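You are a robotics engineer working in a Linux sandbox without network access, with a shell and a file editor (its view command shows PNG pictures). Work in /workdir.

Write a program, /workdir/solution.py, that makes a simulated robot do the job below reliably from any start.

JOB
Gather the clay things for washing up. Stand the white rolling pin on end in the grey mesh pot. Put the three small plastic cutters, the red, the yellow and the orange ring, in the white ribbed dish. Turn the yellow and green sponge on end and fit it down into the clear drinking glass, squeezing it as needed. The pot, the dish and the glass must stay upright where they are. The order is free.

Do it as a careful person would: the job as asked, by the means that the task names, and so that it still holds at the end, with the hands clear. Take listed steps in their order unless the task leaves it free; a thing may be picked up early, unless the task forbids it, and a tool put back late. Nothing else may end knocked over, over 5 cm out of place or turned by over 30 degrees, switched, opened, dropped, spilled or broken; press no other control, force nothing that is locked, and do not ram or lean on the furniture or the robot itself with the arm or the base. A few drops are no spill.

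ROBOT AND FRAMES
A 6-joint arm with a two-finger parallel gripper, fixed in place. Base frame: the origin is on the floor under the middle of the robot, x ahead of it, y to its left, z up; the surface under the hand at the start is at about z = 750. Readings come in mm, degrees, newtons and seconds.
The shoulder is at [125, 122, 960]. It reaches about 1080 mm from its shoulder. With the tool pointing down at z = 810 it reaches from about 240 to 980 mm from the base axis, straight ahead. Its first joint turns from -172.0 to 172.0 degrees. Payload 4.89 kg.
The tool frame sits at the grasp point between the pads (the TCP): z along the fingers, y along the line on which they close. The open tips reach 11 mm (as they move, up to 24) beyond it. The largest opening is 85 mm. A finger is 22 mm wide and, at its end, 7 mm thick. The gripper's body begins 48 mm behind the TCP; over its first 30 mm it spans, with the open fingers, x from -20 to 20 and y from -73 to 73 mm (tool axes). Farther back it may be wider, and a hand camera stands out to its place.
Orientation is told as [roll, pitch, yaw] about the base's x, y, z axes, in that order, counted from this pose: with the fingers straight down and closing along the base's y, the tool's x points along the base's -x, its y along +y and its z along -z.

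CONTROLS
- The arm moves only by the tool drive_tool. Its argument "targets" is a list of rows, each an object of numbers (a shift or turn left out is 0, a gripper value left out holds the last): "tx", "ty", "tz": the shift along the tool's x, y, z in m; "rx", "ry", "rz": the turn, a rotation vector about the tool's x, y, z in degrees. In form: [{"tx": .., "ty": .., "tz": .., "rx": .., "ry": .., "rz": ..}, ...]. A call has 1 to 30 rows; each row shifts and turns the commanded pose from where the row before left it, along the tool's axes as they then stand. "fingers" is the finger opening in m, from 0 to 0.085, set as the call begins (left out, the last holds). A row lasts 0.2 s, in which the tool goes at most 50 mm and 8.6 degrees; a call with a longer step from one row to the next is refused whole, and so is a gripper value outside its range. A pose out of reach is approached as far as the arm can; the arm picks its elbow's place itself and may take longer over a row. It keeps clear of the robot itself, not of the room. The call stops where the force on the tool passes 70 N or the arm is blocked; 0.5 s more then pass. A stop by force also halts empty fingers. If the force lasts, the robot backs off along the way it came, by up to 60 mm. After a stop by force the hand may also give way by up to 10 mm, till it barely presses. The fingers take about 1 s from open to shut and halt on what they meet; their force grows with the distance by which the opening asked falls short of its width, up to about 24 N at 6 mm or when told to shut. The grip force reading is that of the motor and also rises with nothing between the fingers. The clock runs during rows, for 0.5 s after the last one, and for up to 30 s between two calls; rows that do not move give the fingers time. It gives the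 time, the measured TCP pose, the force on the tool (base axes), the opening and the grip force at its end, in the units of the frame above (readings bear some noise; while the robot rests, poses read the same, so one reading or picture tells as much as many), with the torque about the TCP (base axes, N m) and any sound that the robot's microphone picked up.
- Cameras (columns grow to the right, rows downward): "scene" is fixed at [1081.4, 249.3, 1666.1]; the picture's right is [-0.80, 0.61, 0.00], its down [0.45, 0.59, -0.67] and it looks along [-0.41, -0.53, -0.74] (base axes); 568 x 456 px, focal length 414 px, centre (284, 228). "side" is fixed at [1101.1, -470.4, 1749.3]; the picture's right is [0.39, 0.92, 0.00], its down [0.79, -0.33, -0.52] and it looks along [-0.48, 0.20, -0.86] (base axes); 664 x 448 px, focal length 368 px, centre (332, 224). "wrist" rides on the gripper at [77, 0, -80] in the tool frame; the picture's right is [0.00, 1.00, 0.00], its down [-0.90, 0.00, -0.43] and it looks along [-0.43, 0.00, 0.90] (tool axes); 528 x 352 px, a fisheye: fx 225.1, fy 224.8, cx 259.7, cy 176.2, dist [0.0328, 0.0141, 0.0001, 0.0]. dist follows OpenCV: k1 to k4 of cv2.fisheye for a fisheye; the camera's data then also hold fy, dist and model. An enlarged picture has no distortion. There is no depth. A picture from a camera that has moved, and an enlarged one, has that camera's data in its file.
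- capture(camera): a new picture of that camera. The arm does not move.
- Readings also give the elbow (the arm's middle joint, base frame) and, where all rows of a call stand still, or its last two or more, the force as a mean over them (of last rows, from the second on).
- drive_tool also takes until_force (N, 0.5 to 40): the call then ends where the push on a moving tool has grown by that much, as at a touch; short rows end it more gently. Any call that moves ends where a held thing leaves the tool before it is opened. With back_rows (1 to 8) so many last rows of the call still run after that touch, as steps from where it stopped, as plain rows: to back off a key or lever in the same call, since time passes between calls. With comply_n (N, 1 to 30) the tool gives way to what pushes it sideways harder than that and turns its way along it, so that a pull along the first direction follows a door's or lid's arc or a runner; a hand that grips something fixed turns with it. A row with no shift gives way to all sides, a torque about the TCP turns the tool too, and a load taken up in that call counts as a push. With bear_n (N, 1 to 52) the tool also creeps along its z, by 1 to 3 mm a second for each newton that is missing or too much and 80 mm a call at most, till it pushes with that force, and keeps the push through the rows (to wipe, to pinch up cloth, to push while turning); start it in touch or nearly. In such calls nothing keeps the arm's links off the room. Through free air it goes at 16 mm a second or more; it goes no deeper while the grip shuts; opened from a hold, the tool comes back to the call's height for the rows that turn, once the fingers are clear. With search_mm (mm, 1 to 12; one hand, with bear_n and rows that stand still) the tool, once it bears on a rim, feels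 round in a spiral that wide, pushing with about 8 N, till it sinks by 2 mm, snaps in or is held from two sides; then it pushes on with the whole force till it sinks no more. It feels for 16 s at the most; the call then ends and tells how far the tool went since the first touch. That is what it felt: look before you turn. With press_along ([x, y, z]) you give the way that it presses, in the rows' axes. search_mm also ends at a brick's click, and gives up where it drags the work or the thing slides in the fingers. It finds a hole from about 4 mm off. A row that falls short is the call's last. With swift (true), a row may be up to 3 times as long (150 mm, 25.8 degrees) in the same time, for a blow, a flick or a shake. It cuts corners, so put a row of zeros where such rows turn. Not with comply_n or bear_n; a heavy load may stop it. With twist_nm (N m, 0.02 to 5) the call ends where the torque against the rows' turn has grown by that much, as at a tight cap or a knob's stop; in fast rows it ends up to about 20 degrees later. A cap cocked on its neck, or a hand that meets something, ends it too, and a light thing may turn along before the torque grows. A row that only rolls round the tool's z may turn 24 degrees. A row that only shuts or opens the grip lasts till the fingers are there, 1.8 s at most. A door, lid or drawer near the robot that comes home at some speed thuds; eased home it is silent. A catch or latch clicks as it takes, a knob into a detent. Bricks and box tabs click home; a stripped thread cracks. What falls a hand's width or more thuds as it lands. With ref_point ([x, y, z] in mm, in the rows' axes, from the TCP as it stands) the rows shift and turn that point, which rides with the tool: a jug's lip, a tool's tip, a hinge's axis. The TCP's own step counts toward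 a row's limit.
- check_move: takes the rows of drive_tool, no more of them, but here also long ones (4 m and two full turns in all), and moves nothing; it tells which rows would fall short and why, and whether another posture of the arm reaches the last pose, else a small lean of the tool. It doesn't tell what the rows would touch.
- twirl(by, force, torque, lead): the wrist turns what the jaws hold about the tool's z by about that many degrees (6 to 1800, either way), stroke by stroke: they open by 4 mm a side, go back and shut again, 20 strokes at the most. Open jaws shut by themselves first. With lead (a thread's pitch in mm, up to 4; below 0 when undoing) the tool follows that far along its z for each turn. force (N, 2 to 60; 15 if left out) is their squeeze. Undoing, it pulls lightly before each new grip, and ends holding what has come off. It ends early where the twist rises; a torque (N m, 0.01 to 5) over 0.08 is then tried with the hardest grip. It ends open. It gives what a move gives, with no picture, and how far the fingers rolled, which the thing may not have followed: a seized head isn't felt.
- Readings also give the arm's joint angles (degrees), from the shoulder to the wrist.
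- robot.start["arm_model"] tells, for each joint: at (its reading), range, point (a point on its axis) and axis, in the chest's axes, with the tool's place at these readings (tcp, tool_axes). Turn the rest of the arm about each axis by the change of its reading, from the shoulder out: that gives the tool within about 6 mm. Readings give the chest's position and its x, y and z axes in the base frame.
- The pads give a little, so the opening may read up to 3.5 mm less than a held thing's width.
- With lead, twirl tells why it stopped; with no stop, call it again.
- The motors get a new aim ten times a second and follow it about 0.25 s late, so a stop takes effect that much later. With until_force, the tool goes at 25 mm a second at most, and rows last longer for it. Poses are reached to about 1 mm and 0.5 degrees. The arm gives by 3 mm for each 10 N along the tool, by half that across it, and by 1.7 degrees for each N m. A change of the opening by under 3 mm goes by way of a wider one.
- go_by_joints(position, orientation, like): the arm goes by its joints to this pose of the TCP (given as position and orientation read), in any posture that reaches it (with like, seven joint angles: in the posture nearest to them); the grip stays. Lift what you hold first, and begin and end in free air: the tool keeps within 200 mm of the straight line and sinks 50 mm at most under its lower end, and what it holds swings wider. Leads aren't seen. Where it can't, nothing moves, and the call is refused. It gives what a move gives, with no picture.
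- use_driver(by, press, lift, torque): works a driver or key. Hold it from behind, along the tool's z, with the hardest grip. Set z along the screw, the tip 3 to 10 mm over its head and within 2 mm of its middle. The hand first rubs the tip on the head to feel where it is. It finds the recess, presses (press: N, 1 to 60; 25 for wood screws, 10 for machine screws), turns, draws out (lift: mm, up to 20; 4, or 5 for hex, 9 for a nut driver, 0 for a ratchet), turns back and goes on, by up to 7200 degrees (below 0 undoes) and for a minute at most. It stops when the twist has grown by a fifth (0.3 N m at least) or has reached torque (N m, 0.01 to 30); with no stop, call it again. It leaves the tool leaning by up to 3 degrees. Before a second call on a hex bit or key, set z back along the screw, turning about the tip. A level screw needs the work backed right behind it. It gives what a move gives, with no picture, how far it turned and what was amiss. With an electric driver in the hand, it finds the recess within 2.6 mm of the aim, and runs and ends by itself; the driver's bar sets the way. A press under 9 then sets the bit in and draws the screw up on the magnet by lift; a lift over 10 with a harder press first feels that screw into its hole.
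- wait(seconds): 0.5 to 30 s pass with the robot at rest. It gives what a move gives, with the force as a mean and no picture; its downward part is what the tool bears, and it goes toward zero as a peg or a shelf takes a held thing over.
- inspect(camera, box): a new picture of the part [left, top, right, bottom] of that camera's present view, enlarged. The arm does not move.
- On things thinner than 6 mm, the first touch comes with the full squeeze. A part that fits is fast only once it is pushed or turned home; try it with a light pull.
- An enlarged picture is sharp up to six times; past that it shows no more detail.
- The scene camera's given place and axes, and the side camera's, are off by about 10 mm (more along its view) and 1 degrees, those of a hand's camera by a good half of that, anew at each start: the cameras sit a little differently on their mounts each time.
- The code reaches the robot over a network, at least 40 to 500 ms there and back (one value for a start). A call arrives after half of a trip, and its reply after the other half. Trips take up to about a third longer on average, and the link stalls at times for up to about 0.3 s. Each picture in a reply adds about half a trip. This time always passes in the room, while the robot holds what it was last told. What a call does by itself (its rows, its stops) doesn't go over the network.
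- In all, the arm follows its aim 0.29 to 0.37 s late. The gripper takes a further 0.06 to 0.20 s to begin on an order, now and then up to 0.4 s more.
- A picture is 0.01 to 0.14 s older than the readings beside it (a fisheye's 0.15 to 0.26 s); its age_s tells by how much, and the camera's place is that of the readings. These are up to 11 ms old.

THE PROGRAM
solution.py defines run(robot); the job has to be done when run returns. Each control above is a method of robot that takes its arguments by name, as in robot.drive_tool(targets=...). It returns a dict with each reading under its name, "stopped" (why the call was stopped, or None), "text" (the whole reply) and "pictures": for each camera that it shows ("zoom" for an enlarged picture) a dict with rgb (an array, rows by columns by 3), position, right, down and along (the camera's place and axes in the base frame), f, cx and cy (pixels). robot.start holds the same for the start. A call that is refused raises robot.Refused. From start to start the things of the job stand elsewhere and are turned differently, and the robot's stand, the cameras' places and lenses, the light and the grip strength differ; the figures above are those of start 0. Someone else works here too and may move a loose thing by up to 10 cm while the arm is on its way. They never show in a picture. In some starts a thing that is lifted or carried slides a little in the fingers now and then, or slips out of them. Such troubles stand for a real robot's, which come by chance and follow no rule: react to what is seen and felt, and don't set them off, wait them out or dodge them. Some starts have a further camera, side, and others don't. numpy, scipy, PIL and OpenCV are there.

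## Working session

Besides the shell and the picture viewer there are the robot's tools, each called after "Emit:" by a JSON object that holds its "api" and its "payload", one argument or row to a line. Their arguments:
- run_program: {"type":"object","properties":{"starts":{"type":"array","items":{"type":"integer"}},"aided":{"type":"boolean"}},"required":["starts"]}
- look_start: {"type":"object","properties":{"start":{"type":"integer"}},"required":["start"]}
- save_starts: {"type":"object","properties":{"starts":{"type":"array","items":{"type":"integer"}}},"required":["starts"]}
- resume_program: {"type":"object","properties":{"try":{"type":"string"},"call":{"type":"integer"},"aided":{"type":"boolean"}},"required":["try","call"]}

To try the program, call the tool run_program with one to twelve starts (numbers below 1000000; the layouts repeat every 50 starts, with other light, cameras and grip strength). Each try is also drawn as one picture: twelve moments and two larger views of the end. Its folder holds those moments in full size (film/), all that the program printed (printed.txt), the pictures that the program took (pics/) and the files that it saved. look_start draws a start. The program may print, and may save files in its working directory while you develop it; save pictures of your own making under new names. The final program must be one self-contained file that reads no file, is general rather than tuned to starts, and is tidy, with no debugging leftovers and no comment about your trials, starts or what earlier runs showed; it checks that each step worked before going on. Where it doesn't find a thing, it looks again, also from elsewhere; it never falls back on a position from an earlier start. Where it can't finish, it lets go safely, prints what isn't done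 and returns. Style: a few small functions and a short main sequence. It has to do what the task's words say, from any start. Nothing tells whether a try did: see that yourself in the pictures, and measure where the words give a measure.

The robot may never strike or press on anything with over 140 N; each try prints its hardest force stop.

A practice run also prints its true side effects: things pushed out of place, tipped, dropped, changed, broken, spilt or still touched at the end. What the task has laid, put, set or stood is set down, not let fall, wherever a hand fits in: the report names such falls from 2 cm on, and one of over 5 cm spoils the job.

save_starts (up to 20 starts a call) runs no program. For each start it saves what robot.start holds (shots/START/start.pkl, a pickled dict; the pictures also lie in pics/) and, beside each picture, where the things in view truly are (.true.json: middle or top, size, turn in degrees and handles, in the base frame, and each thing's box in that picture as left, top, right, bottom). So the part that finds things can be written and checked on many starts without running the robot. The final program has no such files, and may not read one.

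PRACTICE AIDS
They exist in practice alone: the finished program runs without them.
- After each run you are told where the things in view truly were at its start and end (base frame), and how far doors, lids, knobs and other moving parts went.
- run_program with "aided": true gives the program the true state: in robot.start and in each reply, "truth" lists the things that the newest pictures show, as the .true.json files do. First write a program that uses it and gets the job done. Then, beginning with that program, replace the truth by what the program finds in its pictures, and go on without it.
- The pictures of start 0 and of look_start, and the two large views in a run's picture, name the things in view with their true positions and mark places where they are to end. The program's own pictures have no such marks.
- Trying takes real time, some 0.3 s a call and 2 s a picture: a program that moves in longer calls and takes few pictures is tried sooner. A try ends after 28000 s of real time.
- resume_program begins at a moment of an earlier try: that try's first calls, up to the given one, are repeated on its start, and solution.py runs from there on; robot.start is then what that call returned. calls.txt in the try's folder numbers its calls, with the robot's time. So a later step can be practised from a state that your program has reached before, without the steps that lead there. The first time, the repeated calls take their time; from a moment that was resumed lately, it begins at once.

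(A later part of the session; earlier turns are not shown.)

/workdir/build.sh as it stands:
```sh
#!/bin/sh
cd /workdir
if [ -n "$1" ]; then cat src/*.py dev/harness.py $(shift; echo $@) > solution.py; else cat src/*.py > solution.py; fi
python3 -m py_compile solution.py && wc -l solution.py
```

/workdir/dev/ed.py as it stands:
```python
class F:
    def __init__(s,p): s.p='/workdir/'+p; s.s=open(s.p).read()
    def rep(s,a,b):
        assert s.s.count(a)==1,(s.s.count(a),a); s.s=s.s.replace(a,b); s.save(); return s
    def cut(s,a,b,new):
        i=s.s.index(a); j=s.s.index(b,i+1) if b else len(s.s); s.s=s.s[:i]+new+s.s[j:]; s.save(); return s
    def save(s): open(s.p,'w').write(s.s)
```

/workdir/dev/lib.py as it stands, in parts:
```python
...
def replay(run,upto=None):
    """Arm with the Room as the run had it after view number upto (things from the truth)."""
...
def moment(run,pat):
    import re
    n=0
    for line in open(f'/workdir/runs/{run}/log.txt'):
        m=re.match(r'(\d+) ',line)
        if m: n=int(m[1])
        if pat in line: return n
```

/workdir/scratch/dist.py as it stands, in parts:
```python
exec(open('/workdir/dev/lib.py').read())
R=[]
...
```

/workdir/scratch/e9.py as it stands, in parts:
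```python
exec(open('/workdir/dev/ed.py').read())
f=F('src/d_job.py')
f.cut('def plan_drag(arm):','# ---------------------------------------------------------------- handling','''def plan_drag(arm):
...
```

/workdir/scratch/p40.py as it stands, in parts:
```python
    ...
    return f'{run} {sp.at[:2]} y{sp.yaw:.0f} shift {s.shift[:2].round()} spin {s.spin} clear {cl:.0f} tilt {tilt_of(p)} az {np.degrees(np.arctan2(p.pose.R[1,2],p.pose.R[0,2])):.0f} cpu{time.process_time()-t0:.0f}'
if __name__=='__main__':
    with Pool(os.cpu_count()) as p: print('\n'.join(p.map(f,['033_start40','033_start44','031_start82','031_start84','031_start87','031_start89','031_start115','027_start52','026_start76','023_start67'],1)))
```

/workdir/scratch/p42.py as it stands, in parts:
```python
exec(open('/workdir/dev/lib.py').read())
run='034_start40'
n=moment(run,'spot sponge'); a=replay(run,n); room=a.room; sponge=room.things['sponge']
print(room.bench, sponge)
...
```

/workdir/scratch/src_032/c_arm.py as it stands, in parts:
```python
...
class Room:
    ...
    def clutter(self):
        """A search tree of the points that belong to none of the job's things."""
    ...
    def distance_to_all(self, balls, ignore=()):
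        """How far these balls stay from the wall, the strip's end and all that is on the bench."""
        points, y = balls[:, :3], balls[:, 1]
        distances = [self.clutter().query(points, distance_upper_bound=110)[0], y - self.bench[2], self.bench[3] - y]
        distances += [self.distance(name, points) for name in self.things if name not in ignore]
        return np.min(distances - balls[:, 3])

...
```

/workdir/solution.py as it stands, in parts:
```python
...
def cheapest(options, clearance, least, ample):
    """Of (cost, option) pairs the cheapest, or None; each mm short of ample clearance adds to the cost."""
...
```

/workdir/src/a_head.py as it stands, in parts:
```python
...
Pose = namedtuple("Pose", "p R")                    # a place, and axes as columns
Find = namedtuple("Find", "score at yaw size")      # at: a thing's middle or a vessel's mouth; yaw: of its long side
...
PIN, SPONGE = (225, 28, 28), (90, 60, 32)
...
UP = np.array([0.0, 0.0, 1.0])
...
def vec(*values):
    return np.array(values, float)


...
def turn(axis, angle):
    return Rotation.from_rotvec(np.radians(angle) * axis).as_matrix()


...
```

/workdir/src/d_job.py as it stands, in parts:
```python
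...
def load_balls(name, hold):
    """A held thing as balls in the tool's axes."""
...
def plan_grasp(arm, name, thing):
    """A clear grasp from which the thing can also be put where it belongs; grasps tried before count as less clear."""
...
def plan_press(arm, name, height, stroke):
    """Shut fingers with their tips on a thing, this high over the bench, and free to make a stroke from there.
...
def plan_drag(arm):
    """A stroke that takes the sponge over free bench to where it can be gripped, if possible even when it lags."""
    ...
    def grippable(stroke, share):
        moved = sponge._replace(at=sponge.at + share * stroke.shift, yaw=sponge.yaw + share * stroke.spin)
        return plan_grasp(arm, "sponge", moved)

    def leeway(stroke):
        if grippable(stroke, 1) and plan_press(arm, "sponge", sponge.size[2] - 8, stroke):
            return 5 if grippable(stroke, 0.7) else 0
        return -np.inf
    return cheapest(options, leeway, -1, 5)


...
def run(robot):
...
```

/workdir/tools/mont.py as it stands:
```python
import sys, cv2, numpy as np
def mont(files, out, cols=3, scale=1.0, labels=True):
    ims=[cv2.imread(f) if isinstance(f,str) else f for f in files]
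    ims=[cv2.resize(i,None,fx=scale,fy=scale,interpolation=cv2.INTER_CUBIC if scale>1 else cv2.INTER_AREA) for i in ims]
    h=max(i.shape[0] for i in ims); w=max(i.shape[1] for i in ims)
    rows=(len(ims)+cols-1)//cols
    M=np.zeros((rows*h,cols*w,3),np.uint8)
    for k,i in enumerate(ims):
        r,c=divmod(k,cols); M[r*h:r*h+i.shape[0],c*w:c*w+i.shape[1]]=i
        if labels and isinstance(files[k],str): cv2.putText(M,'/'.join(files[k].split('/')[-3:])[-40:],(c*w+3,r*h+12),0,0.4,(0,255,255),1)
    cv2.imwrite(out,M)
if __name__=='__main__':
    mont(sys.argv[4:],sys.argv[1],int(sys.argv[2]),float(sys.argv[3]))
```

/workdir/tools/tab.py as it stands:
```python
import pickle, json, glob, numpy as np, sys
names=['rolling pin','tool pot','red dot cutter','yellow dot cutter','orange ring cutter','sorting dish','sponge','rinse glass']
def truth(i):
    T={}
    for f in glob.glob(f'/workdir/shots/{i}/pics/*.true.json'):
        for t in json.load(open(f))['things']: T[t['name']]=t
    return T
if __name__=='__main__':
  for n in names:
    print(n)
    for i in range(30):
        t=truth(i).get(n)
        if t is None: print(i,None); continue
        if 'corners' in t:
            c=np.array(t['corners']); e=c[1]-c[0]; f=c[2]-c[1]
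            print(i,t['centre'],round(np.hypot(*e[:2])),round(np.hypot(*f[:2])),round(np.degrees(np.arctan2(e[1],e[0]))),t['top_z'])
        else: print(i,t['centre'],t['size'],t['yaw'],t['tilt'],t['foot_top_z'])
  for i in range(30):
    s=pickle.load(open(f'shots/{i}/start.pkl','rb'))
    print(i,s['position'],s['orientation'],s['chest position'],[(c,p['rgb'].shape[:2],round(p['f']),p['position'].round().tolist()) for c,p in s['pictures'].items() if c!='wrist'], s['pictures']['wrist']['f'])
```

```bash
cd /workdir && cat > scratch/mc.py <<'EOF'
exec(open('/workdir/dev/lib.py').read())
from multiprocessing import Pool
RUNS=['034_start40','034_start44','034_start32','034_start34','034_start49','034_start37','034_start65','031_start89','027_start52','026_start76','022_start62','022_start78','027_start75','022_start23']
def f(run):
    out=[]
    try: a=replay(run,moment(run,'spot sponge'))
    except Exception as e: return f'{run} {e!r}'
    r=a.room; P=r.clutter().data.copy(); r.points=P; rng=np.random.default_rng(len(run)+int(run.split('start')[1]))
    for k in ('red','yellow','orange'): r.things.pop(k,None)
    n=0
    for _ in range(3000):
        at=vec(rng.uniform(900,1100),rng.uniform(-120,310),766); yaw=rng.uniform(0,180)
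        if not 990<np.hypot(*at[:2])<1095 or at[0]>r.bench[1]-130 or at[1]>r.bench[3]-170: continue
        r.things.pop('sponge',None)
        if r.distance_to_all(load_balls('sponge',Pose(at,turn(UP,yaw))),['sponge'])<30: continue
        r.things['sponge']=Find(1,at,yaw,SPONGE); t0=time.process_time()
        if plan_grasp(a,'sponge',r.things['sponge']): res='grip'
        else:
            s=plan_drag(a); res='NONE' if s is None else f'drag {np.linalg.norm(s.shift):.0f} {s.spin}'
        print(f'{run} {at[:2].round()} y{yaw:.0f} {res} cpu{time.process_time()-t0:.0f}',flush=True); n+=1
        if n==9: break
    return ''
if __name__=='__main__':
    with Pool(2) as p: print(''.join(p.map(f,RUNS,1)))
EOF
timeout 570 python3 scratch/mc.py > scratch/mc.txt; grep -c grip scratch/mc.txt; grep -c drag scratch/mc.txt; grep -v grip scratch/mc.txt
```

```text
57
69
034_start44 [1020.  123.] y2 drag 40 -20 cpu3
034_start40 [1061.  195.] y76 drag 40 -20 cpu4
034_start40 [995.  64.] y59 drag 40 0 cpu3
034_start44 [1078.  188.] y3 drag 40 20 cpu4
034_start44 [1049.  148.] y76 drag 40 0 cpu4
034_start44 [1039.  232.] y101 drag 40 -40 cpu10
034_start32 [1068.  110.] y87 drag 40 -40 cpu9
034_start32 [985. 143.] y27 drag 40 0 cpu3
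034_start32 [1015.  225.] y137 drag 40 0 cpu3
034_start32 [1032.  236.] y124 drag 40 20 cpu5
034_start32 [997. 259.] y115 drag 40 40 cpu6
034_start34 [1059.  136.] y74 drag 40 0 cpu5
034_start34 [1045.  107.] y174 drag 40 -20 cpu4
034_start34 [1040.  105.] y173 drag 40 -20 cpu4
034_start40 [1061.  256.] y94 drag 140 60 cpu69
034_start49 [1014.  215.] y109 drag 40 40 cpu9
034_start40 [1059.  243.] y49 drag 40 -20 cpu6
034_start49 [1000. -119.] y98 drag 40 20 cpu4
034_start40 [1065.  150.] y67 drag 40 0 cpu3
034_start49 [1077.  124.] y176 drag 40 -20 cpu4
034_start40 [1045.   87.] y24 drag 40 0 cpu3
034_start49 [1061.   98.] y105 drag 40 40 cpu6
034_start37 [1052.  158.] y84 drag 40 -20 cpu4
034_start49 [1060.  230.] y5 drag 40 20 cpu3
034_start37 [991. 146.] y177 drag 40 20 cpu3
034_start65 [1040.   67.] y84 drag 40 -20 cpu3
034_start65 [1003.  -57.] y161 drag 40 -20 cpu4
031_start89 [1026.  130.] y108 drag 40 20 cpu4
031_start89 [1054.   92.] y180 drag 40 -20 cpu3
031_start89 [1018.  130.] y107 drag 40 20 cpu4
031_start89 [1050.   96.] y84 drag 40 -20 cpu4
031_start89 [1057.   33.] y121 drag 40 0 cpu3
031_start89 [1002.  169.] y59 drag 40 0 cpu2
034_start65 [1066.  170.] y119 drag 90 40 cpu20
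034_start65 [1067.  133.] y84 drag 40 -20 cpu5
027_start52 [1012.  307.] y35 drag 40 0 cpu4
027_start52 [1016.  165.] y80 drag 40 0 cpu3
027_start52 [1035.  214.] y6 drag 40 -20 cpu3
026_start76 [960. 278.] y1 drag 40 0 cpu3
027_start52 [1017.  106.] y38 drag 40 0 cpu3
027_start52 [1019.   57.] y177 drag 40 -20 cpu3
026_start76 [975. 221.] y102 drag 40 -20 cpu5
027_start52 [1012.  207.] y150 drag 40 0 cpu3
026_start76 [975. 206.] y8 drag 40 -20 cpu3
027_start52 [1012.   71.] y120 drag 40 0 cpu2
027_start52 [995.  16.] y42 drag 40 0 cpu2
022_start62 [1035.  263.] y15 drag 40 20 cpu13
022_start78 [1041.  140.] y111 drag 40 40 cpu13
022_start62 [1062.  139.] y79 drag 40 -20 cpu6
022_start78 [1037.  157.] y5 drag 40 -20 cpu4
022_start62 [1054.  138.] y152 drag 40 0 cpu4
022_start78 [1052.  194.] y180 drag 40 20 cpu3
022_start62 [1068.  225.] y59 drag 40 0 cpu5
022_start62 [1050.  235.] y67 drag 40 -40 cpu9
022_start62 [1039.  114.] y178 drag 40 -20 cpu4
022_start62 [1021.  279.] y38 drag 40 0 cpu7
027_start75 [1025.  253.] y135 drag 40 0 cpu4
022_start78 [1040.  288.] y122 drag 115 -60 cpu38
027_start75 [1017.  156.] y178 drag 40 -20 cpu5
022_start78 [1064.  111.] y6 drag 40 20 cpu3
022_start78 [1031.  136.] y113 drag 40 20 cpu5
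027_start75 [1059.  209.] y77 drag 40 -20 cpu8
027_start75 [1007.  213.] y144 drag 40 0 cpu3
027_start75 [1043.  222.] y63 drag 40 0 cpu3
022_start23 [978. 278.] y16 drag 40 20 cpu4
022_start23 [995.   5.] y70 drag 40 0 cpu3
022_start23 [994. 183.] y95 drag 40 -20 cpu4
027_start75 [1029.  183.] y110 drag 40 40 cpu10
022_start23 [1024. -109.] y63 drag 40 -20 cpu6
```

```bash
cd /workdir && cat src/b_see.py && ls runs | sed 's/.*start//' | sort -n | uniq | tr '\n' ' '
```

```text
# ---------------------------------------------------------------- seeing

class Grid:
    """A level patch of the room, sampled at even steps: rows run along x, columns along y."""

    def __init__(self, limits, step):
        self.step = step
        self.xy = np.stack(np.meshgrid(np.arange(*limits[:2], step), np.arange(*limits[2:], step), indexing="ij"), -1)

    @staticmethod
    def around(at, half, step):
        return Grid((at[0] - half, at[0] + half, at[1] - half, at[1] + half), step)

    def at_height(self, height):
        return np.dstack([self.xy, np.full(self.xy.shape[:2], TABLE + height)])

    def offsets(self, half):
        """The x and y offsets of a square kernel's cells."""
        n = int(half / self.step) + 1
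        return np.mgrid[-n:n + 1, -n:n + 1] * float(self.step)

    def peaks(self, score, count, apart):
        """The places and cells of the best local maxima."""
        top = (score == ndimage.maximum_filter(score, int(apart / self.step) | 1)) & (score > 0.02)
        cells = np.argwhere(top)[np.argsort(-score[top])[:count]]
        return [(self.xy[tuple(cell)], tuple(cell)) for cell in cells]


class View:
    """A picture of the hand camera, with its true pose and its colours as logarithms relative to the bench."""

    def __init__(self, picture, hand, mount, cast):
        self.picture, self.hand = picture, hand
        axes = np.column_stack([picture[name] for name in ("right", "down", "along")])
        self.eye = picture["position"] + axes @ mount[:3]
        self.axes = axes @ Rotation.from_rotvec(mount[3:], degrees=True).as_matrix()
        red, green, blue = np.moveaxis(np.log(cv2.GaussianBlur(picture["rgb"].astype("f4"), (0, 0), 0.6) + 8), 2, 0)
        self.redness, self.blueness = red - green - cast[0], blue - green - cast[1]
        self.free = self.unhidden()
        warm = (abs(self.redness - self.blueness - 0.33) < 0.19) & (self.blueness < -0.08)
        self.wood = self.free & warm & (abs(self.redness - 0.1) < 0.11) & (green > 4.3)
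        self.light = green - (np.median(green[self.wood]) if self.wood.any() else 5.0)

    def project(self, points):
        pic = self.picture
        x, y, z = np.moveaxis((points - self.eye) @ self.axes, -1, 0)
        if "dist" in pic:
            r = np.hypot(x, y) + 1e-9
            angle = np.arctan2(r, z)
            scale = angle * np.polyval([*pic["dist"][::-1], 1], angle ** 2) / r
        else:
            scale = 1 / np.maximum(z, 1e-3)
        return pic["cx"] + pic["f"] * scale * x, pic["cy"] + pic.get("fy", pic["f"]) * scale * y

    def unhidden(self):
        """Where the picture shows the room: not on the hand, and not outside the lens's circle."""
        pic = self.picture
        free = np.ones(pic["rgb"].shape[:2], "u1")
        for *at, radius in self.hand:
            size = 1.15 * pic["f"] * (radius + 2.5) / np.linalg.norm(at - self.eye)
            cv2.circle(free, np.int32(np.clip(self.project(at), -1e4, 1e4)), int(size), 0, -1)
        if "dist" in pic:
            rows, columns = np.indices(free.shape)
            free[np.hypot(columns - pic["cx"], rows - pic["cy"]) > 1.13 * pic["f"]] = 0
        return free > 0

    def sample(self, image, points):
        """An image of this view, read where these points of the room appear; NaN where they are hidden."""
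        columns, rows = self.project(points)
        return ndimage.map_coordinates(np.where(self.free, image, np.nan), (rows, columns), order=1, cval=np.nan)

    def colour(self, name):
        """From 0 to 1, how well each pixel has this colour."""
        r, b, light = self.redness, self.blueness, self.light
        tests = {"red": lambda: (ramp(r, 0.3, 0.5), ramp(b, -0.22, -0.1), ramp(b, 0.36, 0.26)),
                 "orange": lambda: (ramp(r, 0.24, 0.38), ramp(b, -0.08, -0.2), ramp(r + 0.3 * b, 0.1, 0.2)),
                 "yellow": lambda: (ramp(b, -0.5, -0.8), ramp(r, 0.28, 0.2)),
                 "green": lambda: (ramp(r, -0.1, -0.3), ramp(b, -0.05, -0.15)),
                 "grey": lambda: (ramp(abs(r), 0.13, 0.07), ramp(abs(b - 0.04), 0.2, 0.12),
                                  ramp(abs(light + 0.6), 0.8, 0.55)),
                 "sponge": lambda: (np.maximum(self.colour("green"), ramp(b, -0.45, -0.65) * ramp(r, 0.28, 0.2)),),
                 "pin": lambda: (ramp(abs(r), 0.16, 0.08), ramp(b, -0.14, -0.04), ramp(light + b, -0.4, -0.1))}
        return np.prod(tests[name](), axis=0)


def fuse(views, points, images, unseen=0.0):
    """The mean of the views' images at these points, in which near views count more."""
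    total, weights = 1e-3 * unseen, 1e-3
    for view, image in zip(views, images):
        values = view.sample(image, points)
        weight = np.isfinite(values) * (300 / np.linalg.norm(points - view.eye, axis=-1)) ** 3
        total, weights = total + weight * np.nan_to_num(values), weights + weight
    return total / weights


def colour_map(views, grid, height, name, unseen=0.0):
    return fuse(views, grid.at_height(height), [view.colour(name) for view in views], unseen)


def match(image, kernel):
    return cv2.filter2D(np.float32(image), -1, np.float32(kernel), borderType=cv2.BORDER_CONSTANT)


def calibrate(views, bench):
    """The camera's offset on its mount (shift and turn), such that the sight lines of common features meet."""
    grid, sift = Grid(bench, 1.5), cv2.SIFT_create(contrastThreshold=0.02)
    points, features = grid.at_height(2), []
    for view in views:
        flat = view.sample(np.clip(np.exp(view.light) * 150, 0, 255), points)
        keys, looks = sift.detectAndCompute(np.uint8(np.nan_to_num(flat)), np.uint8(np.isfinite(flat)))
        features.append((np.array([points[0, 0] + grid.step * vec(key.pt[1], key.pt[0], 0) for key in keys]), looks))
    pairs, spots = [], []
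    for i, j in itertools.combinations(range(len(views)), 2):
        for best, second in cv2.BFMatcher().knnMatch(features[i][1], features[j][1], k=2):
            a, b = features[i][0][best.queryIdx], features[j][0][best.trainIdx]
            if best.distance < 0.8 * second.distance and np.linalg.norm(a - b) < 50:
                pairs.append((i, j))
                spots.append((a, b))
    eyes, axes = np.array([v.eye for v in views])[pairs], np.array([v.axes for v in views])[pairs]
    rays = np.einsum("nkij,nki->nkj", axes, unit(spots - eyes))

    def misses(mount, tolerance):
        moved = eyes + axes @ mount[:3]
        lines = np.einsum("nkij,nkj->nki", axes, rays @ Rotation.from_rotvec(mount[3:], degrees=True).as_matrix().T)
        apart = np.sum((moved[:, 1] - moved[:, 0]) * unit(np.cross(lines[:, 0], lines[:, 1])), axis=1)
        return np.r_[np.sign(apart) * np.sqrt(np.log1p((apart / tolerance) ** 2)), mount[:3] / 7, mount[3:] / 0.7]

    mount = np.zeros(6)
    for tolerance in (8, 2, 0.5):
        mount = least_squares(misses, mount, args=[tolerance]).x
    return mount


def colour_cast(view):
    """How far the light's colour puts the wood in front of the robot off its usual redness and blueness."""
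    points = Grid((700, 1050, -400, 100), 4).at_height(0)
    return vec(*(np.nanmedian(view.sample(image, points)) for image in (view.redness, view.blueness))) - (0.12, -0.26)


def find_bench(views):
    """The near and far edges of the bench, the wall on its right, and the left end of the working strip."""
    grid = Grid((150, 1400, -1100, 100), 3)
    x, y = grid.xy[:, 0, 0], grid.xy[0, :, 1]
    wood = fuse(views, grid.at_height(0), [view.wood for view in views]) > 0.5
    end = y[(wood.sum(axis=0) * grid.step < 80) & (y < -300)].max(initial=y[0])
    along = wood[:, y > end].sum(axis=1) * grid.step > 80
    if along.sum() < 50:
        raise Trouble("the bench is not in view")
    light = np.median(fuse(views, grid.at_height(0)[along], [view.light for view in views]), axis=0)
    wall = y[np.argmin(np.where(abs(y - end) < 45, light, np.inf))] - WALL_GAP
    return x[along][0], x[along][-1], wall, wall + WORK_WIDTH


def circle_score(views, grid, radius, height, sign):
    """For each centre: how much of a level circle shows as an edge in the views, and how much of it they see."""
    edges, seen = 0, 0
    for view in views:
        light = cv2.GaussianBlur(view.sample(view.light + view.blueness / 2, grid.at_height(height)), (3, 3), 0.6)
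        slopes = np.array(np.gradient(light, grid.step))
        slopes /= np.sqrt(np.sum(slopes ** 2, axis=0) + 0.02 ** 2)
        edges, seen = edges + np.nan_to_num(slopes), seen + np.isfinite(slopes[0])
    offsets = grid.offsets(radius + 2 * grid.step)
    ring = ramp(abs(np.hypot(*offsets) - radius), grid.step, 0)
    ring /= ring.sum()
    return sum(match(edge, sign * ring * offset / radius) for edge, offset in zip(edges, offsets)), match(seen, ring)


def find_vessel(views, grid, name):
    """Places where the vessel's circles show as edges, each at its own height; the pot also needs a grey floor."""
    vessel = VESSELS[name]
    edges, seen = np.sum([circle_score(views, grid, *circle) for circle in vessel.circles], axis=0)
    score = edges / (seen + 0.15 * len(vessel.circles) * len(views) ** 0.5)
    if name == "pot":
        floor = np.hypot(*grid.offsets(30)) < 30
        score *= match(colour_map(views, grid, vessel.floor, "grey", 0.7), floor / floor.sum())
    return [Find(score[cell], vec(*at, TABLE + vessel.height), 0, None) for at, cell in grid.peaks(score, 3, 60)]


def find_box(image, grid, size, margin=8):
    """The places and headings at which a box's footprint is filled and its border is not."""
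    x, y = grid.offsets(np.hypot(*size[:2]) / 2 + 2 * margin)
    yaws, scores = np.arange(0, 180, 1.5 * grid.step), []
    for yaw in yaws:
        c, s, _ = heading(yaw)
        out = np.maximum(abs(c * x + s * y) - size[0] / 2, abs(c * y - s * x) - size[1] / 2)
        inside = ramp(out, grid.step / 2, -grid.step / 2)
        border = ramp(out, margin + grid.step, margin) - inside
        scores.append(match(image, inside / inside.sum() - border / border.sum()))
    score, best = np.max(scores, axis=0), np.argmax(scores, axis=0)
    return [Find(score[cell], vec(*at, TABLE + size[2] / 2), yaws[best[cell]], size)
            for at, cell in grid.peaks(score, 2, 80)]


def find_pin(views, grid):
    return find_box(colour_map(views, grid, PIN[2] / 2, "pin", 0.5), grid, PIN)


def find_sponge(views, grid):
    """The sponge, on whichever of its three faces it rests."""
    finds = []
    for size in itertools.permutations(SPONGE):
        if size[0] > size[1]:
            footprint = np.min([colour_map(views, grid, height, "sponge", 0.5) for height in (3, size[2] - 1)], axis=0)
            finds += find_box(footprint, grid, size)
    return sorted(finds, key=lambda find: -find.score)


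def find_cutter(views, grid, name):
    """Spots of the cutter's colour and size; the heading is that of the spot's flattest sides."""
    image = colour_map(views, grid, 7, name)
    x, y = grid.offsets(20)
    distance = np.hypot(x, y)
    body = (distance < 9) & (distance > 5) if name == "orange" else distance < 7
    border = (distance > 13) & (distance < 19)
    score = match(image, body / body.sum() - 2.5 * border / border.sum())
    finds = []
    for at, cell in grid.peaks(score, 4, 20):
        spot = grid.xy[(image > 0.4 * score[cell]) & (np.linalg.norm(grid.xy - at, axis=-1) < 13)]
        widths = {yaw: np.ptp(spot @ heading(yaw + 90)[:2]) + grid.step for yaw in range(0, 180, 5)}
        yaw = min(widths, key=widths.get)
        middle = cv2.moments(cv2.convexHull(np.float32(spot - at)))
        at = at + vec(middle["m10"], middle["m01"]) / (middle["m00"] + 1e-6)
        finds.append(Find(score[cell], vec(*at, TABLE + 7), yaw, (widths[(yaw + 90) % 180], widths[yaw], 13)))
    return finds


def find(name, views, grid):
    """The likely places of a thing, the best first."""
    if name in VESSELS:
        return find_vessel(views, grid, name)
    if name in CUTTERS:
        return find_cutter(views, grid, name)
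    return find_pin(views, grid) if name == "pin" else find_sponge(views, grid)


0 1 2 3 4 5 8 9 12 13 14 15 23 25 27 28 30 31 32 33 34 35 36 37 38 39 40 41 42 43 44 45 46 47 48 49 50 51 52 54 55 56 57 58 60 61 62 63 65 66 67 68 69 70 71 72 74 75 76 77 78 79 82 84 87 89 115 
```

```bash
cd /workdir && python3 - <<'EOF'
exec(open('/workdir/dev/ed.py').read())
f=F('src/d_job.py')
f.rep('''    def leeway(stroke):
        if grippable(stroke, 1) and plan_press(arm, "sponge", sponge.size[2] - 8, stroke):
            return 5 if grippable(stroke, 0.7) else 0
        return -np.inf
    return cheapest(options, leeway, -1, 5)
''','''    def leeway(stroke):
        if grippable(stroke, 1) and plan_press(arm, "sponge", sponge.size[2] - 8, stroke):
            return 6 if grippable(stroke, 0.7) else 1
        return 0
    return cheapest(options, leeway, 0, 6)
''')
EOF
./build.sh && awk 'length>120' solution.py; python3 -m pyflakes solution.py 2>&1 | head; cp solution.py scratch/final_035.py; rm -rf scratch/src_035; cp -r src scratch/src_035
```

```text
1019 solution.py
python3.13: No module named pyflakes
```

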